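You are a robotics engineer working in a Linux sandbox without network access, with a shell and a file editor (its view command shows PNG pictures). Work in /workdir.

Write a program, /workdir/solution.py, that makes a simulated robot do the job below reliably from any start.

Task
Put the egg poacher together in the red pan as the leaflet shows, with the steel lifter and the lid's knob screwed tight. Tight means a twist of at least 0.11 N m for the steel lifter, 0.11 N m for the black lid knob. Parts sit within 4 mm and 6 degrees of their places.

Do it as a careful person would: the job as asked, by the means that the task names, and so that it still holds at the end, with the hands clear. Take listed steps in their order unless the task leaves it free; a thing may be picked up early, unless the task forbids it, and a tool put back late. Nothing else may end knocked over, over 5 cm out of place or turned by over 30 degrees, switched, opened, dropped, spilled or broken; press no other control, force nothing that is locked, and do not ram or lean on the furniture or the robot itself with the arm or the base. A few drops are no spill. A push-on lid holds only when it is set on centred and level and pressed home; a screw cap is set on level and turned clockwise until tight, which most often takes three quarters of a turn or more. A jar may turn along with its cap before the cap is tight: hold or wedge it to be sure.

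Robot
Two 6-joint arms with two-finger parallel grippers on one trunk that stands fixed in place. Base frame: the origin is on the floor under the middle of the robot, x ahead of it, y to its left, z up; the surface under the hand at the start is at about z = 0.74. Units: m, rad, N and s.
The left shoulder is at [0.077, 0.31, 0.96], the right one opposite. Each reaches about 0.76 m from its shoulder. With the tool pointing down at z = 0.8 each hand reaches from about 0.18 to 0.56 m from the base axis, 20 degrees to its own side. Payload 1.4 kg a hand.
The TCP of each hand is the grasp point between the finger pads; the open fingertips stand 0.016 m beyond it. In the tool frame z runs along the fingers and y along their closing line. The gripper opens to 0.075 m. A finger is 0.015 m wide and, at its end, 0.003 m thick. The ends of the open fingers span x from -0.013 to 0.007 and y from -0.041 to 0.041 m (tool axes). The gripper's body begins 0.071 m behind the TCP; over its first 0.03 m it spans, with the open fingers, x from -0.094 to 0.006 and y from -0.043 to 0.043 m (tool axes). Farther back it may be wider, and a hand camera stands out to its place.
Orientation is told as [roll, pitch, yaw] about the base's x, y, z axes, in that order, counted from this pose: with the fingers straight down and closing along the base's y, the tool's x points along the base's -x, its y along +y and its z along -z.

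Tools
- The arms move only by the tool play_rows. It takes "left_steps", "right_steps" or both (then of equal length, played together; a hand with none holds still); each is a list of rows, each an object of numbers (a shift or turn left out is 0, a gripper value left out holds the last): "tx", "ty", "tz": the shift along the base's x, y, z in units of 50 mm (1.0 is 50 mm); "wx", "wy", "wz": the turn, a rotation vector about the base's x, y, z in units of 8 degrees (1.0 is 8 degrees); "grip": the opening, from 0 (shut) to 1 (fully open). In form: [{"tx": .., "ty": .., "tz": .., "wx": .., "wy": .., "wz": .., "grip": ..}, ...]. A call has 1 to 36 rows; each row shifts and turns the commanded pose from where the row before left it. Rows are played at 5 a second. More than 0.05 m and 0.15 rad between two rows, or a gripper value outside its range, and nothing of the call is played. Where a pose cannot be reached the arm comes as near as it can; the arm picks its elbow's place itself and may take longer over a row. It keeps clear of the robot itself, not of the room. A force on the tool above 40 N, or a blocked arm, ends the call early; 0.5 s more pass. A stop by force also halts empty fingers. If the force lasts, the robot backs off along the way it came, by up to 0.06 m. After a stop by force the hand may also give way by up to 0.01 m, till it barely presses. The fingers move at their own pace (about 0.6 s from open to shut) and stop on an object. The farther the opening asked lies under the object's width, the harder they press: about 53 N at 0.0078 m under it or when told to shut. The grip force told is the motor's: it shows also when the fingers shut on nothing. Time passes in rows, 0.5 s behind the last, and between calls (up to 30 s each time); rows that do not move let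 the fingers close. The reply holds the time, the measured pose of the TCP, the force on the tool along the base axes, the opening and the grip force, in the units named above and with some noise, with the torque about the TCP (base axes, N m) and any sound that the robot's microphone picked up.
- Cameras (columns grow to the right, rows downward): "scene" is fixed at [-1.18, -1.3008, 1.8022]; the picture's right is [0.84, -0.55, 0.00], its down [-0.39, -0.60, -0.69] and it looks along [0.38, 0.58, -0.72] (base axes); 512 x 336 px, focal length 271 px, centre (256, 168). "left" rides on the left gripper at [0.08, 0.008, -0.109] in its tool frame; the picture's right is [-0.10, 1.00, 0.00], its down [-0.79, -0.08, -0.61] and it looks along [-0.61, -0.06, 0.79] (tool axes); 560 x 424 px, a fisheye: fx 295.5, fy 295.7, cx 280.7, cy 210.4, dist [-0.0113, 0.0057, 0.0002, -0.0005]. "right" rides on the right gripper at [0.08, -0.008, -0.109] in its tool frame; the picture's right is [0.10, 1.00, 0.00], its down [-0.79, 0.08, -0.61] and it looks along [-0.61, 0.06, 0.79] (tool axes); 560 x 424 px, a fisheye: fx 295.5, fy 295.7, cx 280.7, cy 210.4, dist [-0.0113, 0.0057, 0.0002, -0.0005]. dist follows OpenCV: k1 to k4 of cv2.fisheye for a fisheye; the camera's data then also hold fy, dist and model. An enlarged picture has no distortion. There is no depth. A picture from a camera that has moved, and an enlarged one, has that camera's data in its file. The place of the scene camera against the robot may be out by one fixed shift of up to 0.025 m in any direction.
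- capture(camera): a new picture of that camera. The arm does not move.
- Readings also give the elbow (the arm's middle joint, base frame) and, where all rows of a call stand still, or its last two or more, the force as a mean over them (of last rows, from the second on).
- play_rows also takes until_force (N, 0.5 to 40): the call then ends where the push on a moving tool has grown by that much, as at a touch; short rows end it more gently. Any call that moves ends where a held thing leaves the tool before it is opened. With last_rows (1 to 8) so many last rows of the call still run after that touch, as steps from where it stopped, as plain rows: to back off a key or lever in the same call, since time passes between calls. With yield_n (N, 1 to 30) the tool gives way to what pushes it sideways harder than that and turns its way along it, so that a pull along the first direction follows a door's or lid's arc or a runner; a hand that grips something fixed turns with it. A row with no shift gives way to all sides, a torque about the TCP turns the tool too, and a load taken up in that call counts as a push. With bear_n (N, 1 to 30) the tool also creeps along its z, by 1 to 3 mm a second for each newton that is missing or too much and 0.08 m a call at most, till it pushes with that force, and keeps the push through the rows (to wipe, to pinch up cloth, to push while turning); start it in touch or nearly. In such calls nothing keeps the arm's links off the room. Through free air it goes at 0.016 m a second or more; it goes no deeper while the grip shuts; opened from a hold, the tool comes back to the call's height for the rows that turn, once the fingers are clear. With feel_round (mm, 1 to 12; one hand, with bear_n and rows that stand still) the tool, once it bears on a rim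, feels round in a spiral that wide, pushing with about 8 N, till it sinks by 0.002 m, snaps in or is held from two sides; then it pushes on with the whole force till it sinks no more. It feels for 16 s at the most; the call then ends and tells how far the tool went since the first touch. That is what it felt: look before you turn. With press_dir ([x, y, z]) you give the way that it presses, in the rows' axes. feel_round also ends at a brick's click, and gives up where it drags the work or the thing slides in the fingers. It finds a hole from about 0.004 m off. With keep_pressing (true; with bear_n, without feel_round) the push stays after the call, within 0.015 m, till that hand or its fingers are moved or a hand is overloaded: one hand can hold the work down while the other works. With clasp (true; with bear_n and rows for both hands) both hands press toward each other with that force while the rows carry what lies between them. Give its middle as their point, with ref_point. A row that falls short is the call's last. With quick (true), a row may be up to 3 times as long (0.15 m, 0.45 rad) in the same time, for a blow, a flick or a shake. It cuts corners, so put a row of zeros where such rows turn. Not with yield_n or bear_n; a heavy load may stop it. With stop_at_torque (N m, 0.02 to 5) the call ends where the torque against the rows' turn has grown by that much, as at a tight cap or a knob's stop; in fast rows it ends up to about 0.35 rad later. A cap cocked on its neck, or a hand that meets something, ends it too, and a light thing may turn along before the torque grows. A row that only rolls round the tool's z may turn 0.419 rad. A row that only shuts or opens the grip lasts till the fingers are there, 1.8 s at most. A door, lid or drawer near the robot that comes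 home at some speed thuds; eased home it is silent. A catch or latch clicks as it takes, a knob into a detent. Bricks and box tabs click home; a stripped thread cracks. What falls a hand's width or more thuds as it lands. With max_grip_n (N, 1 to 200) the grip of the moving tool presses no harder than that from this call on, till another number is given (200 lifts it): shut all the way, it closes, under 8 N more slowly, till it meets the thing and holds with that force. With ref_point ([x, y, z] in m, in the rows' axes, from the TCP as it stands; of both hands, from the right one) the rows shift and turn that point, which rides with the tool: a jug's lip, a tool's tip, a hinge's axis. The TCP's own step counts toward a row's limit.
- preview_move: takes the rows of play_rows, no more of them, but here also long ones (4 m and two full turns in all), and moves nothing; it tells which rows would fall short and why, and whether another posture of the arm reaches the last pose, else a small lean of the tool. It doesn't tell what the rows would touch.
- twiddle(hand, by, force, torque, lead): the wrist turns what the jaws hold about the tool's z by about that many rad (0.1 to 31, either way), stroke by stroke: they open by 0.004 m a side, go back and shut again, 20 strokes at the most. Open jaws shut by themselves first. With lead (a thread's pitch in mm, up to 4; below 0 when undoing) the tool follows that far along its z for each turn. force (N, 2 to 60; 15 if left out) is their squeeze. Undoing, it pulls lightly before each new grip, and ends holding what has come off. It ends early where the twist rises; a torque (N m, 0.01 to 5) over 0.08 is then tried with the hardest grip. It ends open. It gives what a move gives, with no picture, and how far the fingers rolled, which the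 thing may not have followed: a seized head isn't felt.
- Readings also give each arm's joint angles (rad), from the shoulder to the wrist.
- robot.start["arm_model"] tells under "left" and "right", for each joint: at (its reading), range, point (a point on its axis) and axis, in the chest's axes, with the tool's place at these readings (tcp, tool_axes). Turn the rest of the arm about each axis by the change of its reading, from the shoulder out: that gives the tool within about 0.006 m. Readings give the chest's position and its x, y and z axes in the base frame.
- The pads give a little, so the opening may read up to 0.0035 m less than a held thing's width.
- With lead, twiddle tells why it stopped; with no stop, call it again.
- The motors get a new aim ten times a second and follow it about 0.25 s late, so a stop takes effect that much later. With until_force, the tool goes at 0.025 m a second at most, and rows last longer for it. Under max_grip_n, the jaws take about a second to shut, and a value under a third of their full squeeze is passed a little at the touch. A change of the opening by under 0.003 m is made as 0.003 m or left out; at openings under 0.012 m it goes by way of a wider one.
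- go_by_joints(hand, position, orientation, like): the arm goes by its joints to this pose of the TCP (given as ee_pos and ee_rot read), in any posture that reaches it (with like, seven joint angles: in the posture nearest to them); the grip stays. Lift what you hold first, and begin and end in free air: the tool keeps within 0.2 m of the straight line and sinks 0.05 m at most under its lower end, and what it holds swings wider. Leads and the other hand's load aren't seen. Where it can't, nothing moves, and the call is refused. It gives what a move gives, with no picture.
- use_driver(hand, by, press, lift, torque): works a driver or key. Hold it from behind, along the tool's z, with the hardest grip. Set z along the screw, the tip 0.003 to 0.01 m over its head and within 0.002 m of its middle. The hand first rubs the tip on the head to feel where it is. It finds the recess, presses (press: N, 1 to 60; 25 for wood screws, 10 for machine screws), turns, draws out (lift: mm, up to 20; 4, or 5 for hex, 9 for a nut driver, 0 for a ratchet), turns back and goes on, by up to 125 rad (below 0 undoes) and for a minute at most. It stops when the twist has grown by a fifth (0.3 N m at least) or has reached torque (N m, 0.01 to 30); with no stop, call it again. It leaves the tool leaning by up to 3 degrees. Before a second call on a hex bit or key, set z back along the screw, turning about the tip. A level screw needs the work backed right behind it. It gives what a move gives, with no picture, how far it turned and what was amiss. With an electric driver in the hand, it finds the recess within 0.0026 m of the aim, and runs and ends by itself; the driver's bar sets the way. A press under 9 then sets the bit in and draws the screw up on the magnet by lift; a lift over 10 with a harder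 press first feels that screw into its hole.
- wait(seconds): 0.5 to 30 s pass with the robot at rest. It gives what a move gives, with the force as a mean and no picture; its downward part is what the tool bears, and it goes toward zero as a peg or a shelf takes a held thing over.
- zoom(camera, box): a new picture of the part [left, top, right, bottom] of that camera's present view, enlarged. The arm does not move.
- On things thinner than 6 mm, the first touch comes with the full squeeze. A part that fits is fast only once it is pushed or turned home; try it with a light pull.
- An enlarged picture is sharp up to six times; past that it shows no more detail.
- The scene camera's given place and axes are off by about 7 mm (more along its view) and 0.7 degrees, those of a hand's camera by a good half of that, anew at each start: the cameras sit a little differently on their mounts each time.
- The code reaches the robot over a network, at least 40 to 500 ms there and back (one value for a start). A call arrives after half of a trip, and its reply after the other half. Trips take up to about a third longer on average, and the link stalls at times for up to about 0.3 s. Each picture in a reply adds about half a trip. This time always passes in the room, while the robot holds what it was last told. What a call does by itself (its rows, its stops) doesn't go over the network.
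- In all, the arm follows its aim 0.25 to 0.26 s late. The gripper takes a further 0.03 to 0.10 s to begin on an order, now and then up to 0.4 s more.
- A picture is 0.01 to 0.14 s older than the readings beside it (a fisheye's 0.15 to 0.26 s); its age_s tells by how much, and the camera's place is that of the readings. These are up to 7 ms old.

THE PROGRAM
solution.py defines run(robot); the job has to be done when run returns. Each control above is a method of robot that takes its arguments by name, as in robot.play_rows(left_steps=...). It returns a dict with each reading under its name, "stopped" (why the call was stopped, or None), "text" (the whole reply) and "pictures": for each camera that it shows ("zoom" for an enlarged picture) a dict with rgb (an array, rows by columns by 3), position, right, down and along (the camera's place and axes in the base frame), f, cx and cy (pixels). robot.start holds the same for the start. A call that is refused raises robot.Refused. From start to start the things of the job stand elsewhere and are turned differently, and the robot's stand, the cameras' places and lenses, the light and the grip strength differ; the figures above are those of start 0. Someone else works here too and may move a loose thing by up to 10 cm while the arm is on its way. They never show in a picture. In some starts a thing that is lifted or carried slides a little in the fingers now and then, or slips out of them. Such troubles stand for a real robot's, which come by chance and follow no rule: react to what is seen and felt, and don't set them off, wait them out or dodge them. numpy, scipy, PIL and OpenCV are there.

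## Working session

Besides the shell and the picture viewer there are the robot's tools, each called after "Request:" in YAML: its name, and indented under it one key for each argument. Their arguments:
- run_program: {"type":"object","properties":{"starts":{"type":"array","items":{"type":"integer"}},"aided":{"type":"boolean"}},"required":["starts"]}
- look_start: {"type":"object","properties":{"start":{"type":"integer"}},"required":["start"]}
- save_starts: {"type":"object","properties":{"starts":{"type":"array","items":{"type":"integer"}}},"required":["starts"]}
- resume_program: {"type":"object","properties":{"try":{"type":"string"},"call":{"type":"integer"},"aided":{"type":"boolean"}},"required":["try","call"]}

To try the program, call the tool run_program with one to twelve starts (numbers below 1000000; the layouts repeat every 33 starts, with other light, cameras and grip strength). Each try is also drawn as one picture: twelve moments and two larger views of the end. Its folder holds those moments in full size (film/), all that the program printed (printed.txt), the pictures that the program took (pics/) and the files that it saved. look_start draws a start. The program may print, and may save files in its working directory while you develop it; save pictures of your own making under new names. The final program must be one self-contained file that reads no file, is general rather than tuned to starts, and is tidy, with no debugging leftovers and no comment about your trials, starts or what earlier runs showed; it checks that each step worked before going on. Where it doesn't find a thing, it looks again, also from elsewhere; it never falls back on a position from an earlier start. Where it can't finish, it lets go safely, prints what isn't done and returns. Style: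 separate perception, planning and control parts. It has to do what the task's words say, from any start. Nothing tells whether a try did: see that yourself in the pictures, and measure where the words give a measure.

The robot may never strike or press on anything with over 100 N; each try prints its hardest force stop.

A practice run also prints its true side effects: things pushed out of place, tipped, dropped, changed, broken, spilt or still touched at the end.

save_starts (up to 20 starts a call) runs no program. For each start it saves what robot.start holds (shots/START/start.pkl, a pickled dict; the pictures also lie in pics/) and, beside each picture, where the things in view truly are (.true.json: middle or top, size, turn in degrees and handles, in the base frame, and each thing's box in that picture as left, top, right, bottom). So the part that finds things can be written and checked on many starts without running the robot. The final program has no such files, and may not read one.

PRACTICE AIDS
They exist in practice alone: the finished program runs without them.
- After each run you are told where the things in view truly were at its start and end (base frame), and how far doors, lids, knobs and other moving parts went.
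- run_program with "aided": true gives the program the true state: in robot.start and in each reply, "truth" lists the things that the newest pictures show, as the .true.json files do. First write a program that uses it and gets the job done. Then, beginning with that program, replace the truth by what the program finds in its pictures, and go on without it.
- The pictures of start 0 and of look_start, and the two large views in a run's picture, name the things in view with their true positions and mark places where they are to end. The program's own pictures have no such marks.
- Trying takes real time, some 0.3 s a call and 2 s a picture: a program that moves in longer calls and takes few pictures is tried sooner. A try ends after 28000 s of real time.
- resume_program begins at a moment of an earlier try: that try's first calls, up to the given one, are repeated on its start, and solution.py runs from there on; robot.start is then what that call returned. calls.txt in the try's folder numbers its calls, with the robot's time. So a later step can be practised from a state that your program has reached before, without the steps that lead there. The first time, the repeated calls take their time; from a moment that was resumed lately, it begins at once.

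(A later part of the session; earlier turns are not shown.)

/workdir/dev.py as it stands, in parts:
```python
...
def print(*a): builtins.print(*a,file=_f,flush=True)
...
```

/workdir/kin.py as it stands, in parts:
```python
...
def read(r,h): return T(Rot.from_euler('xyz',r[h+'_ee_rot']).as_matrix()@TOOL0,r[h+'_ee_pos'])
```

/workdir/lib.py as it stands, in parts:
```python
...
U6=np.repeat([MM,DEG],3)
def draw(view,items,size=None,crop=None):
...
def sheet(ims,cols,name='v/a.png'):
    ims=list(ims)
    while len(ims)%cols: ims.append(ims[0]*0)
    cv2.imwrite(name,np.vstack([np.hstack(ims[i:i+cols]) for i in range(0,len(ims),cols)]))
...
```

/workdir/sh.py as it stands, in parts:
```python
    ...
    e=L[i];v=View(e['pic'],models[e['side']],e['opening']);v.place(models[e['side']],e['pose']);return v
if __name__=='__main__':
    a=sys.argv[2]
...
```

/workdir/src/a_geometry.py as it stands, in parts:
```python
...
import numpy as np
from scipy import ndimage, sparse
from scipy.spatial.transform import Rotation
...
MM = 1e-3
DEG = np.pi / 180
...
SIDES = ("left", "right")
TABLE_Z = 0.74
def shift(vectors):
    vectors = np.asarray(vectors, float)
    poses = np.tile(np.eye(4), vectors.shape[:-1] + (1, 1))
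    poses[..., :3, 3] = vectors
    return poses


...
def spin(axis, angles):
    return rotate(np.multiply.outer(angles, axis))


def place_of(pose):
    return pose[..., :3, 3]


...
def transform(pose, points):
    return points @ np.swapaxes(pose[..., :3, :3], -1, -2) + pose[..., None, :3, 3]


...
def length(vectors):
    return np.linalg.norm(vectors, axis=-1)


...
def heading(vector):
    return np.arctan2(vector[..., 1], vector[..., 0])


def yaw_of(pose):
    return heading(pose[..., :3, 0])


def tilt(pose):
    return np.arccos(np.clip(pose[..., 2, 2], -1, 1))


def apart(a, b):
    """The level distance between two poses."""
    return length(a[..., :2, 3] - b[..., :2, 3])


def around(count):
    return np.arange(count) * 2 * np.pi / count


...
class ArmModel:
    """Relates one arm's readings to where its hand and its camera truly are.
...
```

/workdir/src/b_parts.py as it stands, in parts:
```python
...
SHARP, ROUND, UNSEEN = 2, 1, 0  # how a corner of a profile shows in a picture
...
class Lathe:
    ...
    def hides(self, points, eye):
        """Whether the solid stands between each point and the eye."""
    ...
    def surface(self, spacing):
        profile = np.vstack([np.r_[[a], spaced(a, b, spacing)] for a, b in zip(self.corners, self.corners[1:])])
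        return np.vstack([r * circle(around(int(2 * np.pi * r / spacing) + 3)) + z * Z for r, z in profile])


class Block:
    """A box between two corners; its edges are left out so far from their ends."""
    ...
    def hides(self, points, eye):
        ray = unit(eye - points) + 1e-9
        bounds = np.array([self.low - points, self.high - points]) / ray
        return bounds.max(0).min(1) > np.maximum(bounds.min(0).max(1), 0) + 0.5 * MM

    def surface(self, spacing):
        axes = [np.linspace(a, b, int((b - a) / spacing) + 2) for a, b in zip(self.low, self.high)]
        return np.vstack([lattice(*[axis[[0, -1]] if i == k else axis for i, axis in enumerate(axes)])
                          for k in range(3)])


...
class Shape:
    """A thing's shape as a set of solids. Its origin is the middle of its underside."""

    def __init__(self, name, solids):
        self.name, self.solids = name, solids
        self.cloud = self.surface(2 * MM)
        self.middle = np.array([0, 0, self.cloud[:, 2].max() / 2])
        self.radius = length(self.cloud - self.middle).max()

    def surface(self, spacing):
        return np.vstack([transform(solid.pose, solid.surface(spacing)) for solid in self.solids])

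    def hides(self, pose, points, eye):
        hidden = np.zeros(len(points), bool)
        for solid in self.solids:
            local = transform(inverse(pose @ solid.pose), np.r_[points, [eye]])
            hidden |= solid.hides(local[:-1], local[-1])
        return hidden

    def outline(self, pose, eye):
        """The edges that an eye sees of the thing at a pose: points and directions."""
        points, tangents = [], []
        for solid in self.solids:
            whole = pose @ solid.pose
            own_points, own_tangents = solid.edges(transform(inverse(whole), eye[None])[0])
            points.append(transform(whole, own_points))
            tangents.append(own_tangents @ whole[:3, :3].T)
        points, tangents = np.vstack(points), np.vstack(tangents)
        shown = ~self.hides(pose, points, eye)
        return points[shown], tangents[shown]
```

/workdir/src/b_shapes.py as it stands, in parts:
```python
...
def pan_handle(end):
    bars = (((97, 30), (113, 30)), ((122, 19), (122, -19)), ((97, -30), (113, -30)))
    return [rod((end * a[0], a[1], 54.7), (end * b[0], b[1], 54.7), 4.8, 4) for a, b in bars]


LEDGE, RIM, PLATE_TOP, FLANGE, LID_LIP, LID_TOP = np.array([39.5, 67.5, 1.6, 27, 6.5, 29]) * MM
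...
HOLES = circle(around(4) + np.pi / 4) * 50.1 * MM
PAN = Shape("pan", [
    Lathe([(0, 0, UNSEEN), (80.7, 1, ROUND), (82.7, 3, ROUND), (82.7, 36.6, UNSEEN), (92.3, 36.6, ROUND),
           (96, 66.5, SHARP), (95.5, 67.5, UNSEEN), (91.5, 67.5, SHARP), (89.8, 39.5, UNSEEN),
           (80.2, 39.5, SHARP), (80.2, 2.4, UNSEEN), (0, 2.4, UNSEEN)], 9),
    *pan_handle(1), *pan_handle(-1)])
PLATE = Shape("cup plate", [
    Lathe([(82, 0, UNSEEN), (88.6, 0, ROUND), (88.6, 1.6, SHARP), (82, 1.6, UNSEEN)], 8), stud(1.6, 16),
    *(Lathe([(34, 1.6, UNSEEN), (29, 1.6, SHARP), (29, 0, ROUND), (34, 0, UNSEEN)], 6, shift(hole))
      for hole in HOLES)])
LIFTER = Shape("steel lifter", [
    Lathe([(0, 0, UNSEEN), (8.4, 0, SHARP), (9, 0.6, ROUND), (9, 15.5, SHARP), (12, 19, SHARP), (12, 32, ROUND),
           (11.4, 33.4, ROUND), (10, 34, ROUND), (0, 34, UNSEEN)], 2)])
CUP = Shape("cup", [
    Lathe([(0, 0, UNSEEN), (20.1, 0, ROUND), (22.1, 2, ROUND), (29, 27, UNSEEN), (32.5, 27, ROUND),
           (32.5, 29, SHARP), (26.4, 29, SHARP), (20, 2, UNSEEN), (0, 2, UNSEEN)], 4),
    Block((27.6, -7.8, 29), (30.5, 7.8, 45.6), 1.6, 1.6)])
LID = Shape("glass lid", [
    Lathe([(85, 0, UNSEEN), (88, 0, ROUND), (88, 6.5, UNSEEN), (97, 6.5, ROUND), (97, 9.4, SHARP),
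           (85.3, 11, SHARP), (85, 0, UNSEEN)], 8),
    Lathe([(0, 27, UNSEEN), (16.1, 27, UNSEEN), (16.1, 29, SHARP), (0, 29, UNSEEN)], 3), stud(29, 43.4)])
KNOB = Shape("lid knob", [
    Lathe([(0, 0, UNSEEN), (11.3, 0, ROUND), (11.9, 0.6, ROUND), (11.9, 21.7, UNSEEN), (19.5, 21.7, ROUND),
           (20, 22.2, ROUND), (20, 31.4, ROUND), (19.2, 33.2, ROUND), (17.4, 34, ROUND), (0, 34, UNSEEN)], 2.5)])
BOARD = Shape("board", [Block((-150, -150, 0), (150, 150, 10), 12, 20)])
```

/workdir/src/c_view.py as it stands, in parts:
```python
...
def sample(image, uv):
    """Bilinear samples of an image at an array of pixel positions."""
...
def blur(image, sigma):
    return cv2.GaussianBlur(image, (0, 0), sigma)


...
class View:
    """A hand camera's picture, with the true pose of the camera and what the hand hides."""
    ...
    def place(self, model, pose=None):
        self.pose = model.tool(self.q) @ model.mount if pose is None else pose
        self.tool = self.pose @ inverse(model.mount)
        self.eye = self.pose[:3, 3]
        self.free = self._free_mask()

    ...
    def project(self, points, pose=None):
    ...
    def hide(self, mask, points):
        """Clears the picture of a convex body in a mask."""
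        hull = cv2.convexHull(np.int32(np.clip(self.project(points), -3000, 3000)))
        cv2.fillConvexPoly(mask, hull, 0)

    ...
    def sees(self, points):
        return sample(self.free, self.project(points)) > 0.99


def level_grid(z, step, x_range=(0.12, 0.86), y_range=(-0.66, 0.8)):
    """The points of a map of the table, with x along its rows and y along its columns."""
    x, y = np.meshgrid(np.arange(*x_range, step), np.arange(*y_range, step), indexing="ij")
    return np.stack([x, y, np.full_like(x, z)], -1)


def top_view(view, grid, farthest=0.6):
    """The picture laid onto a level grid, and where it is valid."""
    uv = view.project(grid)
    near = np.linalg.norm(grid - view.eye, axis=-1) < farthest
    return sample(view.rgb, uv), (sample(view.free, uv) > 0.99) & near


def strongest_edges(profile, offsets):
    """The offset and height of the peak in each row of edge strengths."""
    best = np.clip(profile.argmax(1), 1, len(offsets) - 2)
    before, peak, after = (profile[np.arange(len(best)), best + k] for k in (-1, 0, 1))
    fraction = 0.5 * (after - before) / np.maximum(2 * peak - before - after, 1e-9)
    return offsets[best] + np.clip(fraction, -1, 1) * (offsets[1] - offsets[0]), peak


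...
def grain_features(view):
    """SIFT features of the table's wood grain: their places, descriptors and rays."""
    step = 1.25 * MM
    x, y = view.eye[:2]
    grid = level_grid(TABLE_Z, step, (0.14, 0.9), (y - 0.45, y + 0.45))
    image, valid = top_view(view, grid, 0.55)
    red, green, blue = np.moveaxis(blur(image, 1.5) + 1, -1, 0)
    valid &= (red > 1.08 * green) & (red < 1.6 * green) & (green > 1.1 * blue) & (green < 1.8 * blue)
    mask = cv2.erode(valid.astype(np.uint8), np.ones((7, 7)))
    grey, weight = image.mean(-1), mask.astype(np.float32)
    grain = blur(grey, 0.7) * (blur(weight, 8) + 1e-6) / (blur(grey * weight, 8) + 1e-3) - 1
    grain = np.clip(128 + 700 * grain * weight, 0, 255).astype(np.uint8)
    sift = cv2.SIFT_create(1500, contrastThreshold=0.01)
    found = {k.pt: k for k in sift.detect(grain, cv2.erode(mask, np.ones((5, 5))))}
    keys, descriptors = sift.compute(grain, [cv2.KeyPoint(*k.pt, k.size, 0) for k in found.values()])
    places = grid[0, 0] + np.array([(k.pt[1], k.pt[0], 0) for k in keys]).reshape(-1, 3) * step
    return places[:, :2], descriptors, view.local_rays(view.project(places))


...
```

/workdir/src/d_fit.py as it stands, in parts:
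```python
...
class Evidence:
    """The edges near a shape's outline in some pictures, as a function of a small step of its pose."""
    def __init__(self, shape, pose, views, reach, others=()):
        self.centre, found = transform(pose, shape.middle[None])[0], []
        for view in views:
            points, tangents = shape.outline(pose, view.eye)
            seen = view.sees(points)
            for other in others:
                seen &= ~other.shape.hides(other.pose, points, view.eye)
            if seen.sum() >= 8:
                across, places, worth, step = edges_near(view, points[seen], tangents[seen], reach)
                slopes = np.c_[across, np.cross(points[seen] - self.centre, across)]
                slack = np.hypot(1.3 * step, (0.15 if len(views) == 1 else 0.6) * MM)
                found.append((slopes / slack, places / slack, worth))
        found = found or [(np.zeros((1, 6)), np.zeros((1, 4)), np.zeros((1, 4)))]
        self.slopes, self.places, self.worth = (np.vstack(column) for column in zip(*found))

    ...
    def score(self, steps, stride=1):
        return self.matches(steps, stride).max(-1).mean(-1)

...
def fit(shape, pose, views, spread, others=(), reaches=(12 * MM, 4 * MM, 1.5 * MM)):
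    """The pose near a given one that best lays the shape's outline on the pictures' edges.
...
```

```bash
cd /workdir; ls runs | tail -12 | tr '\n' ' '; for d in runs/022*; do echo $d; grep -E '^(fit|z |turn)' $d/log.txt | cut -c1-170 | sed -E 's/ t [0-9.]+ \[[^]]*\]//' | head -5; done
```

```text
021_start0 022_start0 022_start1 022_start10 022_start2 022_start3 022_start4 022_start5 022_start6 022_start7 022_start8 022_start9 runs/022_start0
fit 0.7054673342150983
z [-0.13 -0.31  3.97 -0.03 -0.37 -0.12] F [0.26, -0.04, 0.21] M [ 0.03  0.02 -0.04] 0.0751 0.0 None
z [-0.66 -0.54 -0.13  0.08 -0.05 -0.12] F [-0.34, 0.07, -0.37] M [-0.04 -0.02  0.  ] 0.0751 0.1 None
turn  F [-0.05, -0.18, -0.09] M [-0.01  0.    0.  ] 0.0751 0.1 None
turn  F [0.1, 0.0, -0.22] M [-0.01 -0.04  0.04] 0.0751 0.0 None
runs/022_start1
fit 0.6318335498439086
z [ 1.36  0.33  3.42 -0.02 -0.11  0.08] F [0.21, 0.04, 0.32] M [-0.02 -0.01  0.02] 0.075 0.1 None
z [ 0.82 -0.74 -0.01  0.14  0.26  0.02] F [-0.35, -0.12, -0.16] M [ 0.02 -0.02  0.01] 0.075 0.0 None
turn  F [-0.46, -0.01, 0.09] M [-0.04  0.    0.01] 0.075 0.0 None
turn  F [-0.07, 0.54, 0.08] M [0.05 0.   0.02] 0.075 0.1 None
runs/022_start10
fit 0.6834060437763442
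z [ 0.58 -0.55  3.62 -0.23 -0.39  0.04] F [0.49, 0.21, 0.67] M [-0.01 -0.02  0.01] 0.0751 0.2 None
z [-0.07 -0.43 -2.28 -0.18  0.13  0.01] F [0.28, -0.11, -0.39] M [-0.01 -0.04 -0.03] 0.0751 0.1 None
turn  F [-0.53, -0.24, -0.01] M [ 0.01 -0.01 -0.05] 0.0751 0.1 None
turn  F [-0.52, 0.12, -0.47] M [ 0.    0.04 -0.01] 0.0751 0.0 None
runs/022_start2
fit 0.7157536970300611
z [ 1.58  0.02  3.45 -0.29 -0.74  0.25] F [-0.2, -0.1, 0.6] M [-0.02 -0.01 -0.02] 0.0751 0.0 None
z [-0.7   0.54 -2.81 -0.12 -0.03  0.29] F [0.23, 0.07, -0.07] M [-0.01 -0.01 -0.04] 0.0751 0.1 None
turn  F [-1.24, 0.18, -0.17] M [ 0.01  0.01 -0.02] 0.0751 0.1 None
turn  F [0.38, -0.45, 0.0] M [-0.02  0.02 -0.03] 0.0751 0.1 None
runs/022_start3
fit 0.7922228723237873
z [ 0.22  0.78  4.49 -0.29 -0.63 -0.29] F [0.62, -0.07, 0.44] M [ 0.02 -0.01  0.03] 0.075 0.0 None
z [ 0.33 -0.2   0.66 -0.15 -0.26 -0.29] F [0.03, 0.0, 0.04] M [-0.01  0.01 -0.02] 0.075 0.0 None
turn  F [-0.9, 0.26, -0.38] M [-0.02  0.   -0.03] 0.075 0.0 None
turn  F [-0.2, 0.23, -0.11] M [ 0.01 -0.01  0.03] 0.075 0.1 None
runs/022_start4
fit 0.6979563758772785
z [ 0.84  0.01  3.28 -0.11 -0.36 -0.08] F [0.41, 0.19, 0.51] M [0.03 0.01 0.01] 0.075 0.0 None
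z [ 0.16  0.05 -1.88  0.07  0.12 -0.08] F [0.06, 0.19, -0.14] M [-0.01 -0.02  0.  ] 0.075 0.2 None
turn  F [-0.33, 0.21, -0.23] M [-0.02  0.03  0.02] 0.075 0.1 None
turn  F [-0.07, 0.22, -0.34] M [-0.04 -0.01  0.01] 0.075 0.2 None
runs/022_start5
fit 0.798166882374927
z [ 0.61 -0.04  2.71 -0.22 -0.52 -0.21] F [-0.01, 0.01, 0.21] M [ 0.02 -0.02  0.03] 0.075 0.0 None
z [ 0.05 -0.39 -2.04 -0.08 -0.03 -0.18] F [-0.33, 0.21, -0.67] M [ 0.   -0.02  0.02] 0.075 0.0 None
turn  F [-0.97, 0.15, -0.54] M [-0.02 -0.01  0.05] 0.075 0.1 None
turn  F [-0.29, 0.23, 0.04] M [-0.01 -0.02  0.  ] 0.075 0.0 None
runs/022_start6
fit 0.7361906578170158
z [-0.56  0.08  2.91 -0.1   0.08  0.03] F [0.26, -0.09, 0.27] M [ 0.02 -0.03 -0.01] 0.0751 0.0 None
z [-1.41  0.09 -1.15  0.1   0.54 -0.07] F [0.15, 0.21, -0.24] M [ 0.01 -0.02 -0.03] 0.0751 0.2 None
turn  F [-0.93, -0.07, -0.07] M [0.01 0.01 0.02] 0.0751 0.0 None
turn  F [-0.63, 0.49, -0.2] M [-0.01  0.02  0.01] 0.0751 0.0 None
runs/022_start7
fit 0.7224624077948835
z [ 0.9  -0.9   5.51 -0.48 -0.51  0.13] F [0.08, 0.16, 0.51] M [-0.02 -0.01 -0.01] 0.075 0.0 None
z [-0.87 -0.79 -0.64 -0.32  0.15  0.1 ] F [-0.3, 0.32, -0.59] M [-0.01  0.02  0.02] 0.075 0.0 None
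turn  F [-0.44, -0.18, -0.74] M [-0.02 -0.01  0.01] 0.075 0.1 None
turn  F [0.75, -0.09, 0.35] M [0.04 0.03 0.  ] 0.075 0.1 None
runs/022_start8
fit 1.002993823236719
z [ 0.09 -0.48  2.55  0.   -0.53 -0.06] F [-0.04, 0.06, 0.64] M [ 0.01 -0.02  0.  ] 0.075 0.1 None
z [-1.48  0.28 -5.36  0.05  0.18 -0.03] F [-0.19, -0.1, -0.27] M [ 0.04 -0.02 -0.01] 0.075 0.1 None
turn  F [-1.23, -0.1, -0.56] M [-0.01 -0.01  0.02] 0.075 0.0 None
turn  F [1.03, -0.08, 0.16] M [-0.02  0.01 -0.01] 0.075 0.2 None
runs/022_start9
fit 0.9148489104000997
z [ 0.25 -0.76  3.65 -0.28 -0.14 -0.3 ] F [0.02, 0.1, 0.27] M [-0.02  0.03  0.02] 0.075 0.1 None
z [ 0.16 -0.91 -0.13 -0.13  0.23 -0.3 ] F [-0.3, 0.32, -0.3] M [0.01 0.01 0.02] 0.075 0.0 None
turn  F [-0.99, 0.06, -0.43] M [0.01 0.01 0.  ] 0.075 0.2 None
turn  F [0.67, 0.08, 0.32] M [0.01 0.01 0.  ] 0.075 0.0 None
```

```bash
cd /workdir; cat >> lib.py <<'EOF'
SH={s.name:s for s in (PAN,PLATE,LIFTER,CUP,LID,KNOB,BOARD)}
def load(d):
    L=pickle.load(open(d+'/log.pkl','rb'))
    cal=[e for e in L if e['tag']=='cal'][0]
    models={s:ArmModel(s,*cal['models'][s]) for s in SIDES}
    V=[]
    for e in L:
        if e['tag']=='survey':
            v=View(e['pic'],models[e['side']],e['opening']);v.place(models[e['side']],e['pose']);V.append(v)
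    return V,models,L
def true_things(n):
    import json
    o={}
    for cam in ('scene','left','right'):
        for f in glob.glob('/workdir/shots/%d/**/*%s.true.json'%(n%33,cam),recursive=True):
            t=json.load(open(f)); t=t['things'] if isinstance(t,dict) else t
            for x in t: o[(x['name'],tuple(np.round(x.get('centre',[0,0,0]),2)))]=x
    return list(o.values())
EOF
cat > t11.py <<'EOF'
from lib import *
ims=[]
for n in sys.argv[1:]:
    V,models,L=load('runs/022_start'+n)
    grid=level_grid(0.755,2*MM)
    st=[top_view(v,grid,0.55) for v in V]
    a=np.array([np.where(m[...,None],i/np.median(i[m]),np.nan) for i,m in st]); cnt=sum(m for i,m in st)
    med=np.nan_to_num(np.nanmedian(a,0))*130
    ims+= [np.uint8(np.clip(med,0,255))[::-1,::-1,::-1]]
ims.append(cv2.applyColorMap(np.uint8(cnt*20),cv2.COLORMAP_JET)[::-1,::-1])
sheet(ims,2)
for n in range(0,33):
    t={x['name']:x for x in true_things(n)}
    if 'leaflet' in t and n<6: print(t['leaflet'],t['red poacher pan']['centre'])
EOF
python3 t11.py 0 1 5 6 9 2>&1 | grep -v -i warn | tail
```

```text
  med=np.nan_to_num(np.nanmedian(a,0))*130
```

View /workdir/v/a.png

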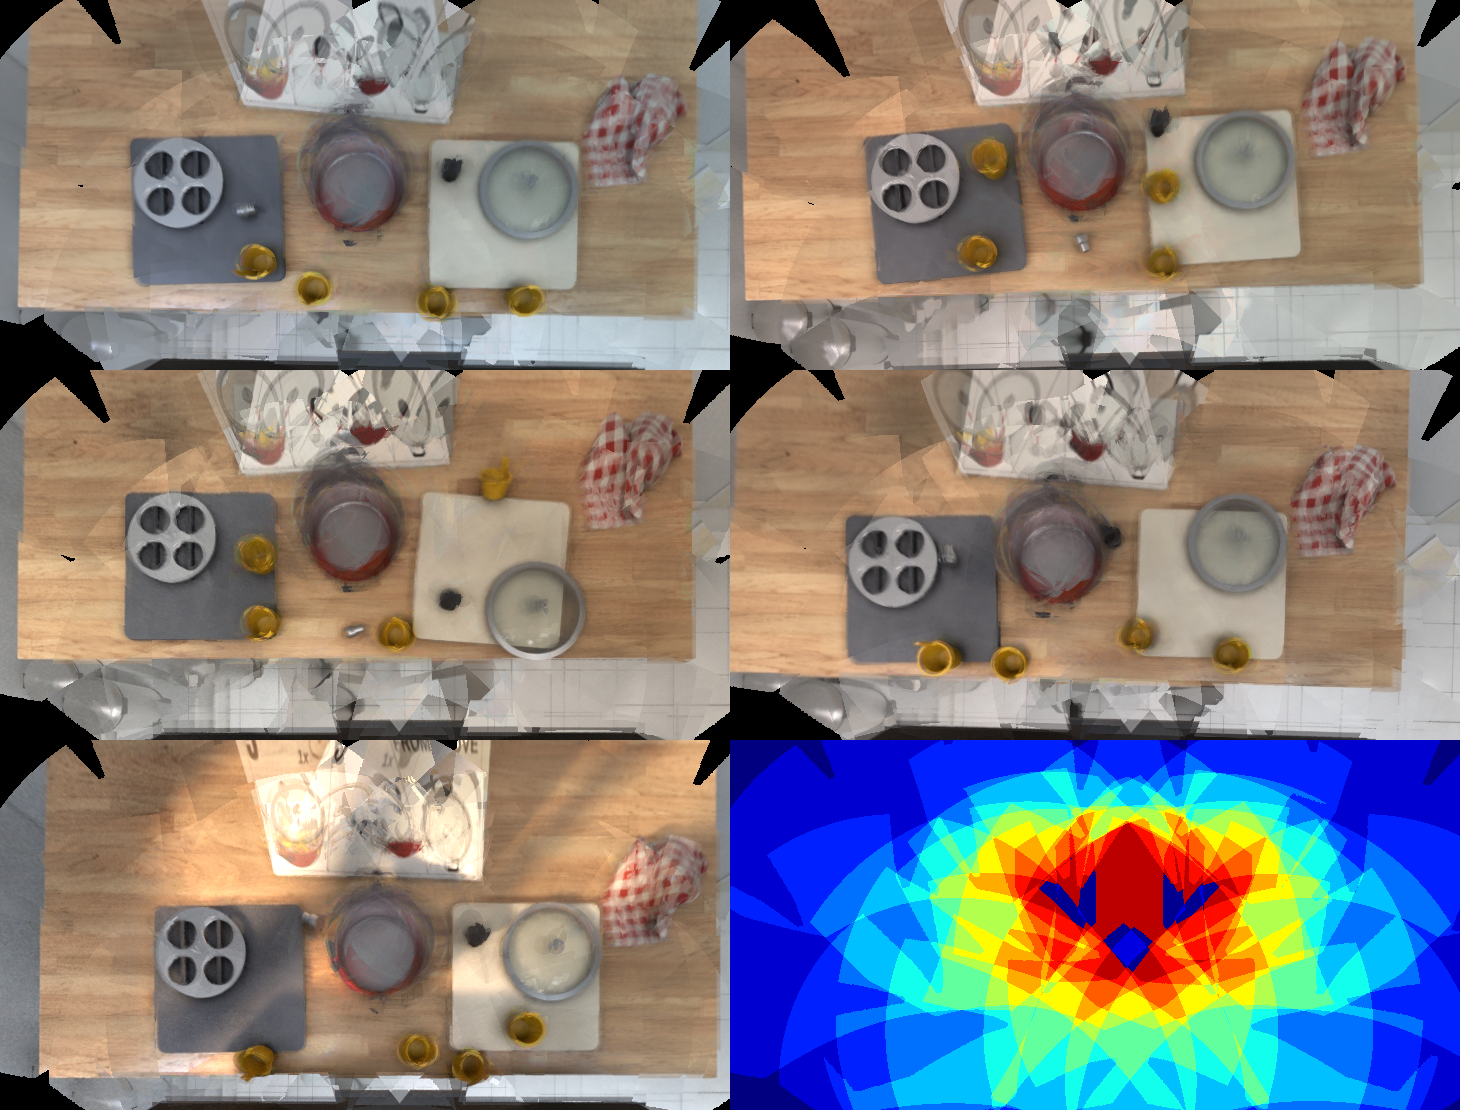

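```bash
cd /workdir; cat > t12.py <<'EOF'
from lib import *
def tt(L):
    o={}
    for t in [e for e in L if e['tag']=='truth'][0]['truth']:
        for n,xs in t.items():
            if len(xs)>=len(o.get(n,[])): o[n]=xs
    return o
if __name__=='__main__':
  ims=[]
  for n in range(11):
    V,models,L=load('runs/022_start%d'%n); t=tt(L)
    lf=t['leaflet'][0]; print(n,lf['centre'],lf['size'],lf['yaw'],np.round(np.subtract(lf['centre'],t['red poacher pan'][0]['centre']),3))
    if n in (0,9):
        best=None
        for lean in (15,20,25,30):
          for hh in (0.27,0.285,0.3):
            S=Shape('l',[Block((0,-210,0),(1,210,hh*1000),12)])
            p=shift(np.array(lf['centre'])*[1,1,0]+[0,0,0.74])@spin(Z,(lf['yaw']+90)*DEG)@shift((-0.09,0,0))@spin(Y,lean*DEG)
            vs=[v for v in V if v.sees(transform(p,S.cloud[::500])).mean()>0.3]
            q,s=fit(S,p,vs,np.array([10,10,2,1,3,3])*U6,reaches=(24*MM,10*MM,4*MM))
            if best is None or s>best[0]: best=(s,hh,q,S)
        s,hh,q,S=best; print('  ',s,hh,place_of(q).round(3),tilt(q)/DEG,len(vs))
        ims+=[draw(v,[(S,q)],530) for v in vs[:3]]
  sheet(ims,3)
EOF
python3 t12.py
```

```text
0 [0.739, 0.111, 0.873] [0.42, 0.193, 0.265] -95.0 [0.26 0.02 0.1 ]
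   0.82174474 0.3 [0.64 0.11 0.74] 29.787318630967384 13
1 [0.776, 0.09, 0.873] [0.42, 0.193, 0.265] -88.0 [0.24 0.   0.1 ]
2 [0.794, 0.007, 0.873] [0.42, 0.193, 0.265] -89.0 [0.28 0.01 0.1 ]
3 [0.77, 0.025, 0.873] [0.42, 0.193, 0.265] -89.0 [ 0.24 -0.01  0.1 ]
4 [0.746, 0.046, 0.873] [0.42, 0.193, 0.265] -88.0 [0.27 0.01 0.1 ]
5 [0.771, 0.116, 0.873] [0.42, 0.193, 0.265] -87.0 [0.24 0.02 0.1 ]
6 [0.74, 0.146, 0.873] [0.42, 0.193, 0.265] -93.0 [ 0.27 -0.01  0.1 ]
7 [0.789, 0.139, 0.873] [0.42, 0.193, 0.265] -97.0 [ 0.26 -0.    0.1 ]
8 [0.742, 0.077, 0.873] [0.42, 0.193, 0.265] -91.0 [ 0.26 -0.01  0.1 ]
9 [0.691, 0.043, 0.873] [0.42, 0.193, 0.265] -92.0 [0.26 0.   0.1 ]
   0.7847565 0.3 [0.59 0.04 0.74] 29.659774845401813 13
10 [0.773, 0.132, 0.873] [0.42, 0.193, 0.265] -90.0 [ 0.24 -0.01  0.1 ]
```

View /workdir/v/a.png

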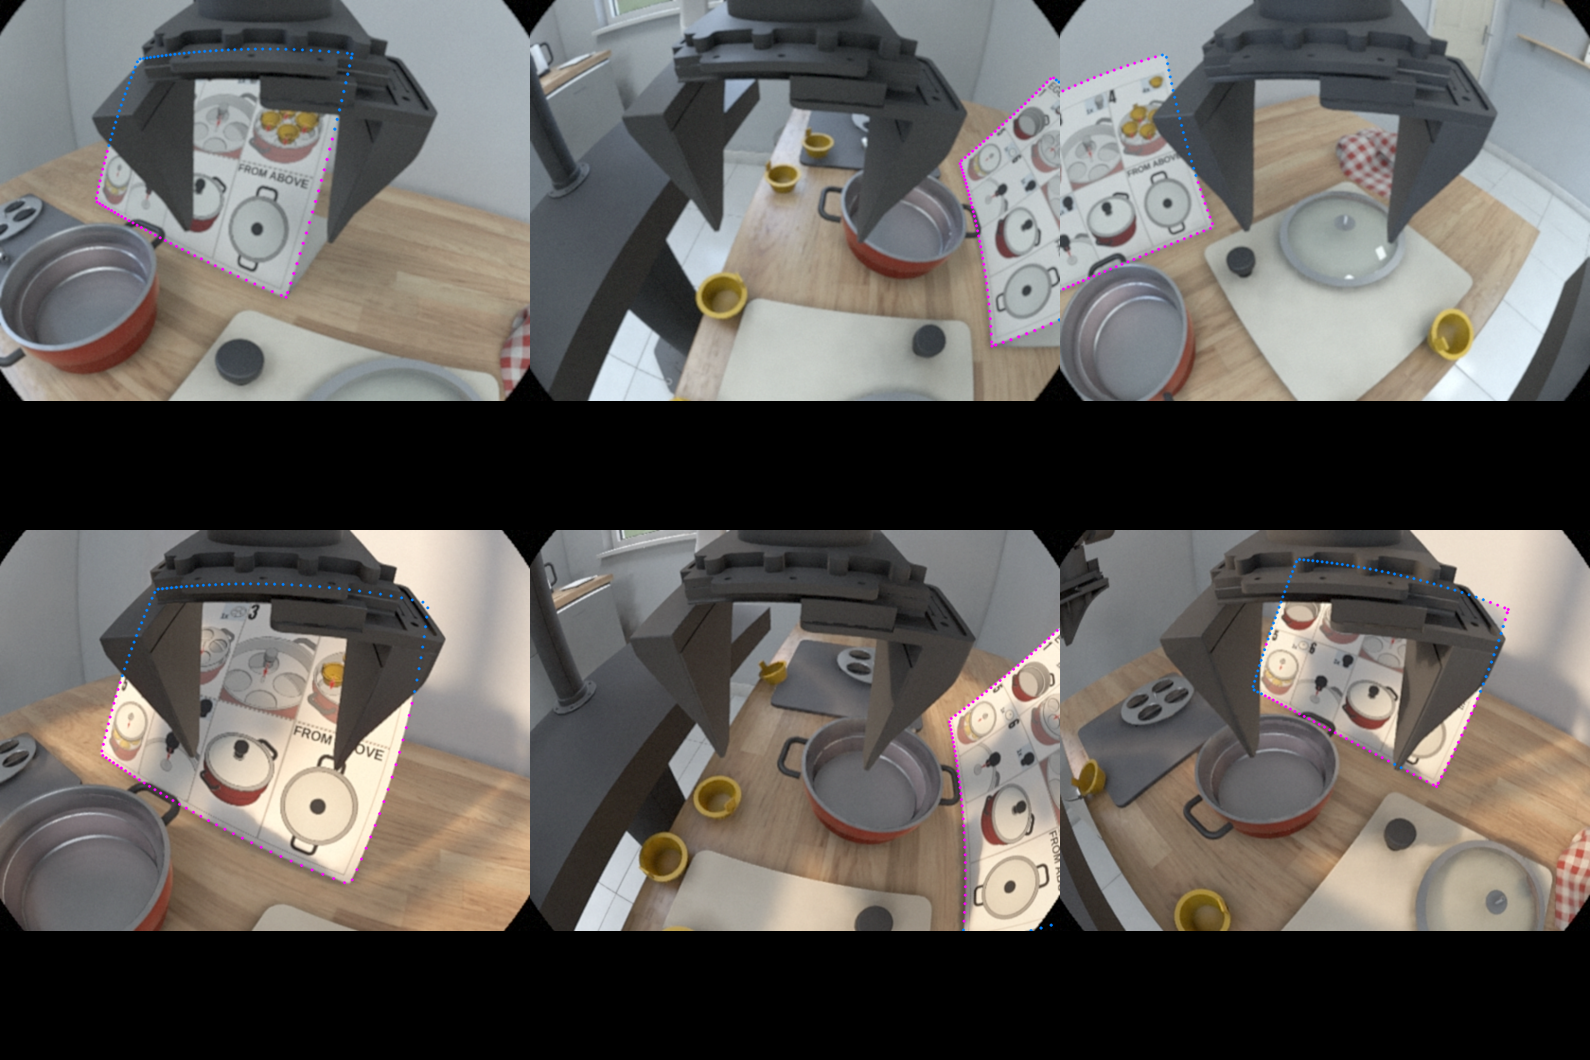

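```bash
cd /workdir; python3 - <<'EOF'
import re
s=open('src/b_parts.py').read()
s=s.replace('''    """A thing's shape as a set of solids. Its origin is the middle of its underside."""

    def __init__(self, name, solids):
        self.name, self.solids = name, solids
        self.cloud = self.surface(2 * MM)
        self.middle = np.array([0, 0, self.cloud[:, 2].max() / 2])
        self.radius = length(self.cloud - self.middle).max()
''','''    """A thing's shape as a set of solids. Its origin is the middle of its underside.

    It looks the same after a turn about z by its period (0 for any turn), and can lie at rest
    with the given tilts.
    """

    def __init__(self, name, solids, period=0, tilts=(0,)):
        self.name, self.solids, self.period, self.tilts = name, solids, period * DEG, np.array(tilts) * DEG
        self.cloud = self.surface(1.4 * MM)
        self.middle = (self.cloud.max(0) + self.cloud.min(0)) / 2
        self.radius = length(self.cloud - self.middle).max()
        self.sparse = self.surface(self.radius / 12)

    def resting(self, spot, turn):
        """The pose with a given turn whose middle is over a spot and whose lowest point is as high as that."""
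        centred = turn @ shift(-self.middle)
        return shift(spot - transform(centred, self.sparse)[..., 2:].min(-2) * Z) @ centred

    def centre(self, pose):
        return place_of(pose @ shift(self.middle))
''')
open('src/b_parts.py','w').write(s)
s=open('src/b_shapes.py').read()
s=s.replace("*pan_handle(1), *pan_handle(-1)])","*pan_handle(1), *pan_handle(-1)], period=180)")
s=s.replace("      for hole in HOLES)])","      for hole in HOLES)], period=90)")
s=s.replace("(10, 34, ROUND), (0, 34, UNSEEN)], 2)])","(10, 34, ROUND), (0, 34, UNSEEN)], 2)], tilts=(0, 90, 180))")
s=s.replace("1.6, 1.6)])","1.6, 1.6)], period=360, tilts=(0, 20, 68, 165))")
s=s.replace("(0, 34, UNSEEN)], 2.5)])","(0, 34, UNSEEN)], 2.5)],\n    tilts=(0, 70, 90, 180))")
s=s.replace("12, 20)])","12, 20)], period=90)\nLEAFLET = Shape(\"leaflet\", [Block((0, -210, 0), (1, 210, 300), 12, pose=spin(Y, 30 * DEG))], period=360)")
open('src/b_shapes.py','w').write(s)
s=open('src/c_view.py').read()
old=s[s.index('def level_grid'):s.index('def strongest_edges')]
s=s.replace(old,'''def level_grid(step, x_range, y_range):
    """The points of a map on the floor, with x along its rows and y along its columns."""
    x, y = np.meshgrid(np.arange(*x_range, step), np.arange(*y_range, step), indexing="ij")
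    return np.stack([x, y, np.zeros_like(x)], -1)


def top_view(view, grid, hiders=()):
    """The picture laid onto a level grid, and where it is valid."""
    uv, free = view.project(grid), view.free.copy()
    for thing in hiders:
        view.hide(free, transform(thing.pose, thing.shape.sparse))
    return sample(view.rgb, uv), (sample(free, uv) > 0.99) & (length(grid - view.eye) < 0.55)


def erode(mask, size):
    return cv2.erode(mask.astype(np.uint8), np.ones((size, size))) > 0


def dilate(mask, size):
    return ~erode(~mask, size)


def coloured(image, red_to_green, green_to_blue):
    """Where the ratios of a picture's colours lie within two ranges."""
    red, green, blue = np.moveaxis(blur(image, 1.2) + 1, -1, 0)
    return ((red > red_to_green[0] * green) & (red < red_to_green[1] * green)
            & (green > green_to_blue[0] * blue) & (green < green_to_blue[1] * blue))


WOOD, YELLOW, RED = ((1.08, 1.6), (1.1, 1.8)), ((0.95, 1.7), (1.9, 300)), ((1.65, 300), (0.6, 1.6))


''')
old=s[s.index('    x, y = view.eye[:2]\n'):s.index('    grey, weight = image')]
s=s.replace(old,'''    grid = level_grid(step, (0.14, 0.9), view.eye[1] + np.array([-0.45, 0.45])) + TABLE_Z * Z
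    image, valid = top_view(view, grid)
    mask = erode(valid & coloured(image, *WOOD), 7)
''')
s=s.replace("sift.detect(grain, cv2.erode(mask, np.ones((5, 5))))","sift.detect(grain, erode(mask, 5).astype(np.uint8))")
open('src/c_view.py','w').write(s)
s=open('src/d_fit.py').read()
s=s.replace("transform(pose, shape.middle[None])[0], []","shape.centre(pose), []")
open('src/d_fit.py','w').write(s)
EOF
cat > src/e_find.py <<'EOF'


# ---- Finding things on the table -----------------------------------------------------

MAP_STEP = 2 * MM
MAP = level_grid(MAP_STEP, (0.0, 0.9), (-0.7, 0.84))


def map_cells(points):
    """The rows and columns of the map under these points."""
    cells = np.rint((points[..., :2] - MAP[0, 0, :2]) / MAP_STEP).astype(int)
    return tuple(np.moveaxis(np.clip(cells, 0, np.array(MAP.shape[:2]) - 1), -1, 0))


def pooled(views, z, feature, hiders=()):
    """A map of a feature of the pictures on the level z: its mean over those that see each spot."""
    total, count = 0, 0.5
    for view in views:
        image, valid = top_view(view, MAP + z * Z, hiders)
        valid = erode(valid, 5)
        total, count = total + feature(image, valid) * valid, count + valid
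    return total / count


def slopes_of(image, valid):
    """The gradients of a picture's logarithm as complex numbers, one for each colour."""
    soft = np.log(blur(image, 0.8) + 20)
    return (cv2.Sobel(soft, -1, 0, 1) + 1j * cv2.Sobel(soft, -1, 1, 0)) * valid[..., None]


def edginess(image, valid):
    """Near one on an edge, with twice the angle of its normal as the phase."""
    squares = (slopes_of(image, valid) ** 2).mean(-1)
    return squares / (abs(squares) + 0.3 ** 2)


def busyness(image, valid):
    """Large where edges of several directions lie close together, as on a small thing."""
    edges = edginess(image, valid).astype(np.complex64)
    return blur(abs(edges), 5) - np.hypot(blur(edges.real, 5), blur(edges.imag, 5))


def peaks(response, count, spacing):
    """The cells of the highest local maxima of a map."""
    cells = np.argwhere((response == ndimage.maximum_filter(response, int(spacing / MAP_STEP))) & (response > 0))
    return cells[np.argsort(-response[tuple(cells.T)])[:count]]


def trace_guesses(shape, views, height, levels, yaws, allowed):
    """Upright poses at which the edges on the table match those that a large thing has at one height."""
    points, tangents = shape.outline(np.eye(4), 3 * Z)
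    level = (abs(points[:, 2] - height) < 2 * MM) & (abs(tangents[:, 2]) < 0.1)
    spectra = []
    for yaw in yaws:
        trace = np.zeros(MAP.shape[:2], np.complex64)
        cells = np.rint(transform(spin(Z, yaw), points[level])[:, :2] / MAP_STEP).astype(int)
        trace[tuple(cells.T)] = -np.exp(2j * (heading(tangents[level]) + yaw))
        spectra.append(fft.fft2(trace).conj())
    found = []
    for z in levels:
        edges = fft.fft2(pooled(views, z + height, edginess).astype(np.complex64))
        responses = np.array([blur(fft.ifft2(edges * spectrum).real, 1) for spectrum in spectra])
        found += [(responses[:, i, j].max(), shift(MAP[i, j] + z * Z) @ spin(Z, yaws[responses[:, i, j].argmax()]))
                  for i, j in peaks(responses.max(0) * allowed, 4, 0.05)]
    return [pose for _, pose in sorted(found, key=lambda entry: -entry[0])[:6]]


def blob_guesses(shape, response, level, count):
    """All ways in which a small thing could lie at the peaks of a map."""
    turns = [spin(Z, yaw) @ spin(Y, lean) for lean in shape.tilts
             for yaw in around(1 + int(9.5 * np.sin(lean)))]
    return [shape.resting(MAP[i, j] + level * Z, turn) for i, j in peaks(response, count, 0.03) for turn in turns]


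def views_of(shape, pose, views, others, count=5):
    """The nearest views that show a thing's middle."""
    centre = shape.centre(pose)[None]
    showing = [view for view in views if shape.radius > 0.05 and view.sees(transform(pose, shape.sparse)).mean() > 0.4
               or view.sees(centre)[0] and not any(o.shape.hides(o.pose, centre, view.eye)[0] for o in others)]
    return sorted(showing, key=lambda view: length(view.eye - centre[0]))[:count]


def best_spin(shape, pose, views, others):
    """The pose turned about its own axis so that it fits best."""
    poses = pose @ spin(Z, np.arange(0, shape.period, 6 * DEG))
    return max(poses, key=lambda p: Evidence(shape, p, views, 6 * MM, others).score(np.zeros(6)), default=pose)


def best_fit(shape, guesses, views, others):
    """The best pose that comes of several rough guesses, and its score."""
    spread = np.repeat([8 * MM, min(15 * DEG, 8 * MM / shape.radius)], 3)
    rough, fine = [], [(None, 0)]
    for pose in guesses:
        near = [o for o in others if apart(o.pose, pose) < o.shape.radius + shape.radius + 0.08]
        showing = views_of(shape, pose, views, near)
        rough.append((*fit(shape, pose, showing[:3], spread, near, (12 * MM,)), showing, near))
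    for pose, _, showing, near in sorted(rough, key=lambda entry: -entry[1])[:6]:
        pose, _ = fit(shape, pose, showing, spread, near, (8 * MM, 4 * MM))
        if shape is not BOARD and shape is not LEAFLET:
            pose = best_spin(shape, pose, showing[:3], near)
        fine.append(fit(shape, pose, showing, spread, near, (4 * MM, 2 * MM)))
    return max(fine, key=lambda entry: entry[1])
EOF
sed -i 's/from scipy import ndimage, sparse/from scipy import fft, ndimage, sparse/' src/a_geometry.py
cat > t13.py <<'EOF'
from lib import *
from t12 import tt
from types import SimpleNamespace as NS
ims=[]
for n in sys.argv[1:]:
    V,models,L=load('runs/022_start'+n); t=tt(L)
    t0=time.time()
    wood=pooled(V,TABLE_Z,lambda i,v:coloured(i,*WOOD)); red=pooled(V,TABLE_Z+0.015,lambda i,v:coloured(i,*RED)); print('wood',time.time()-t0)
    allowed=np.ones(MAP.shape[:2],bool); T=[]
    for shape,h,lv,yaws in ((PAN,RIM,[TABLE_Z],[0]),(LEAFLET,0,[TABLE_Z],np.arange(-20,21,1.5)*DEG),(BOARD,.01,[TABLE_Z],np.arange(-45,45,2)*DEG),(PLATE,PLATE_TOP,TABLE_Z+np.array([0,.01,.02]),np.arange(0,90,10)*DEG),(LID,.01,TABLE_Z+np.array([0,.01]),[0])):
        t0=time.time(); g=trace_guesses(shape,V,h,lv,yaws,allowed); t1=time.time()
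        p,s=best_fit(shape,g,V,[x for x in T if x.shape is PAN]); T.append(NS(shape=shape,pose=p))
        print(shape.name,[place_of(x).round(2)[:2].tolist() for x in g[:3]],shape.centre(p).round(3).tolist(),round(yaw_of(p)/DEG),round(tilt(p)/DEG),round(s,2),round(t1-t0,1),round(time.time()-t1,1))
    hid=[x for x in T if x.shape is not BOARD]
    yel=blur(pooled(V,TABLE_Z+0.025,lambda i,v:coloured(i,*YELLOW),hid[:2]),6)
    busy=pooled(V,TABLE_Z+0.02,busyness,hid)
    ims+=[np.uint8(np.clip(np.stack([wood*200,yel*255,red*255],-1),0,255))[::-1,::-1],cv2.applyColorMap(np.uint8(np.clip(busy*900,0,255)),cv2.COLORMAP_JET)[::-1,::-1]]
sheet(ims,2)
EOF
python3 t13.py 0 6 9
```

```text
wood 2.0264806747436523
pan [[0.48, 0.08], [0.67, 0.0], [0.46, 0.41]] [0.482, 0.084, 0.774] -1 1 0.77 1.3 2.6
leaflet [[0.23, -0.34], [0.23, -0.18], [0.64, 0.11]] [0.715, 0.102, 0.875] -5 0 0.91 1.5 0.5
board [[0.43, -0.21], [0.44, 0.39], [0.38, -0.21]] [0.432, -0.21, 0.744] -1 0 0.86 1.8 0.5
cup plate [[0.49, 0.44], [0.5, 0.45], [0.5, 0.44]] [0.489, 0.438, 0.766] 1 1 0.84 4.1 2.4
glass lid [[0.5, 0.44], [0.49, 0.43], [0.48, -0.26]] [0.478, -0.257, 0.772] 0 0 0.64 2.4 1.0
wood 1.8183107376098633
pan [[0.48, 0.14], [0.67, 0.03], [0.45, 0.43]] [0.479, 0.144, 0.774] 176 1 0.74 1.1 2.6
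leaflet [[0.23, -0.29], [0.22, -0.34], [0.23, -0.23]] [0.306, -0.171, 0.872] -1 0 0.52 1.4 0.5
board [[0.42, 0.42], [0.43, -0.17], [0.38, -0.16]] [0.434, -0.166, 0.743] -2 0 0.8 1.8 0.5
cup plate [[0.47, 0.47], [0.48, 0.47], [0.48, 0.48]] [0.471, 0.468, 0.766] 1 0 0.81 4.1 3.1
glass lid [[0.48, 0.48], [0.51, -0.21], [0.47, 0.46]] [0.511, -0.214, 0.771] 0 0 0.72 3.0 1.3
wood 1.856147289276123
pan [[0.43, 0.04], [0.62, -0.05], [0.41, 0.37]] [0.433, 0.039, 0.774] 0 0 0.76 1.2 2.7
leaflet [[0.18, 0.07], [0.18, 0.11], [0.18, -0.4]] [0.26, 0.189, 0.867] 0 1 0.49 1.4 0.5
board [[0.39, -0.26], [0.38, 0.34], [0.34, 0.04]] [0.388, -0.256, 0.744] 0 0 0.83 1.5 0.7
cup plate [[0.43, 0.39], [0.44, 0.4], [0.43, 0.32]] [0.431, 0.393, 0.767] 1 0 0.83 4.5 3.4
glass lid [[0.43, -0.3], [0.43, 0.39], [0.44, 0.4]] [0.434, -0.301, 0.772] 0 0 0.75 2.5 1.2
```

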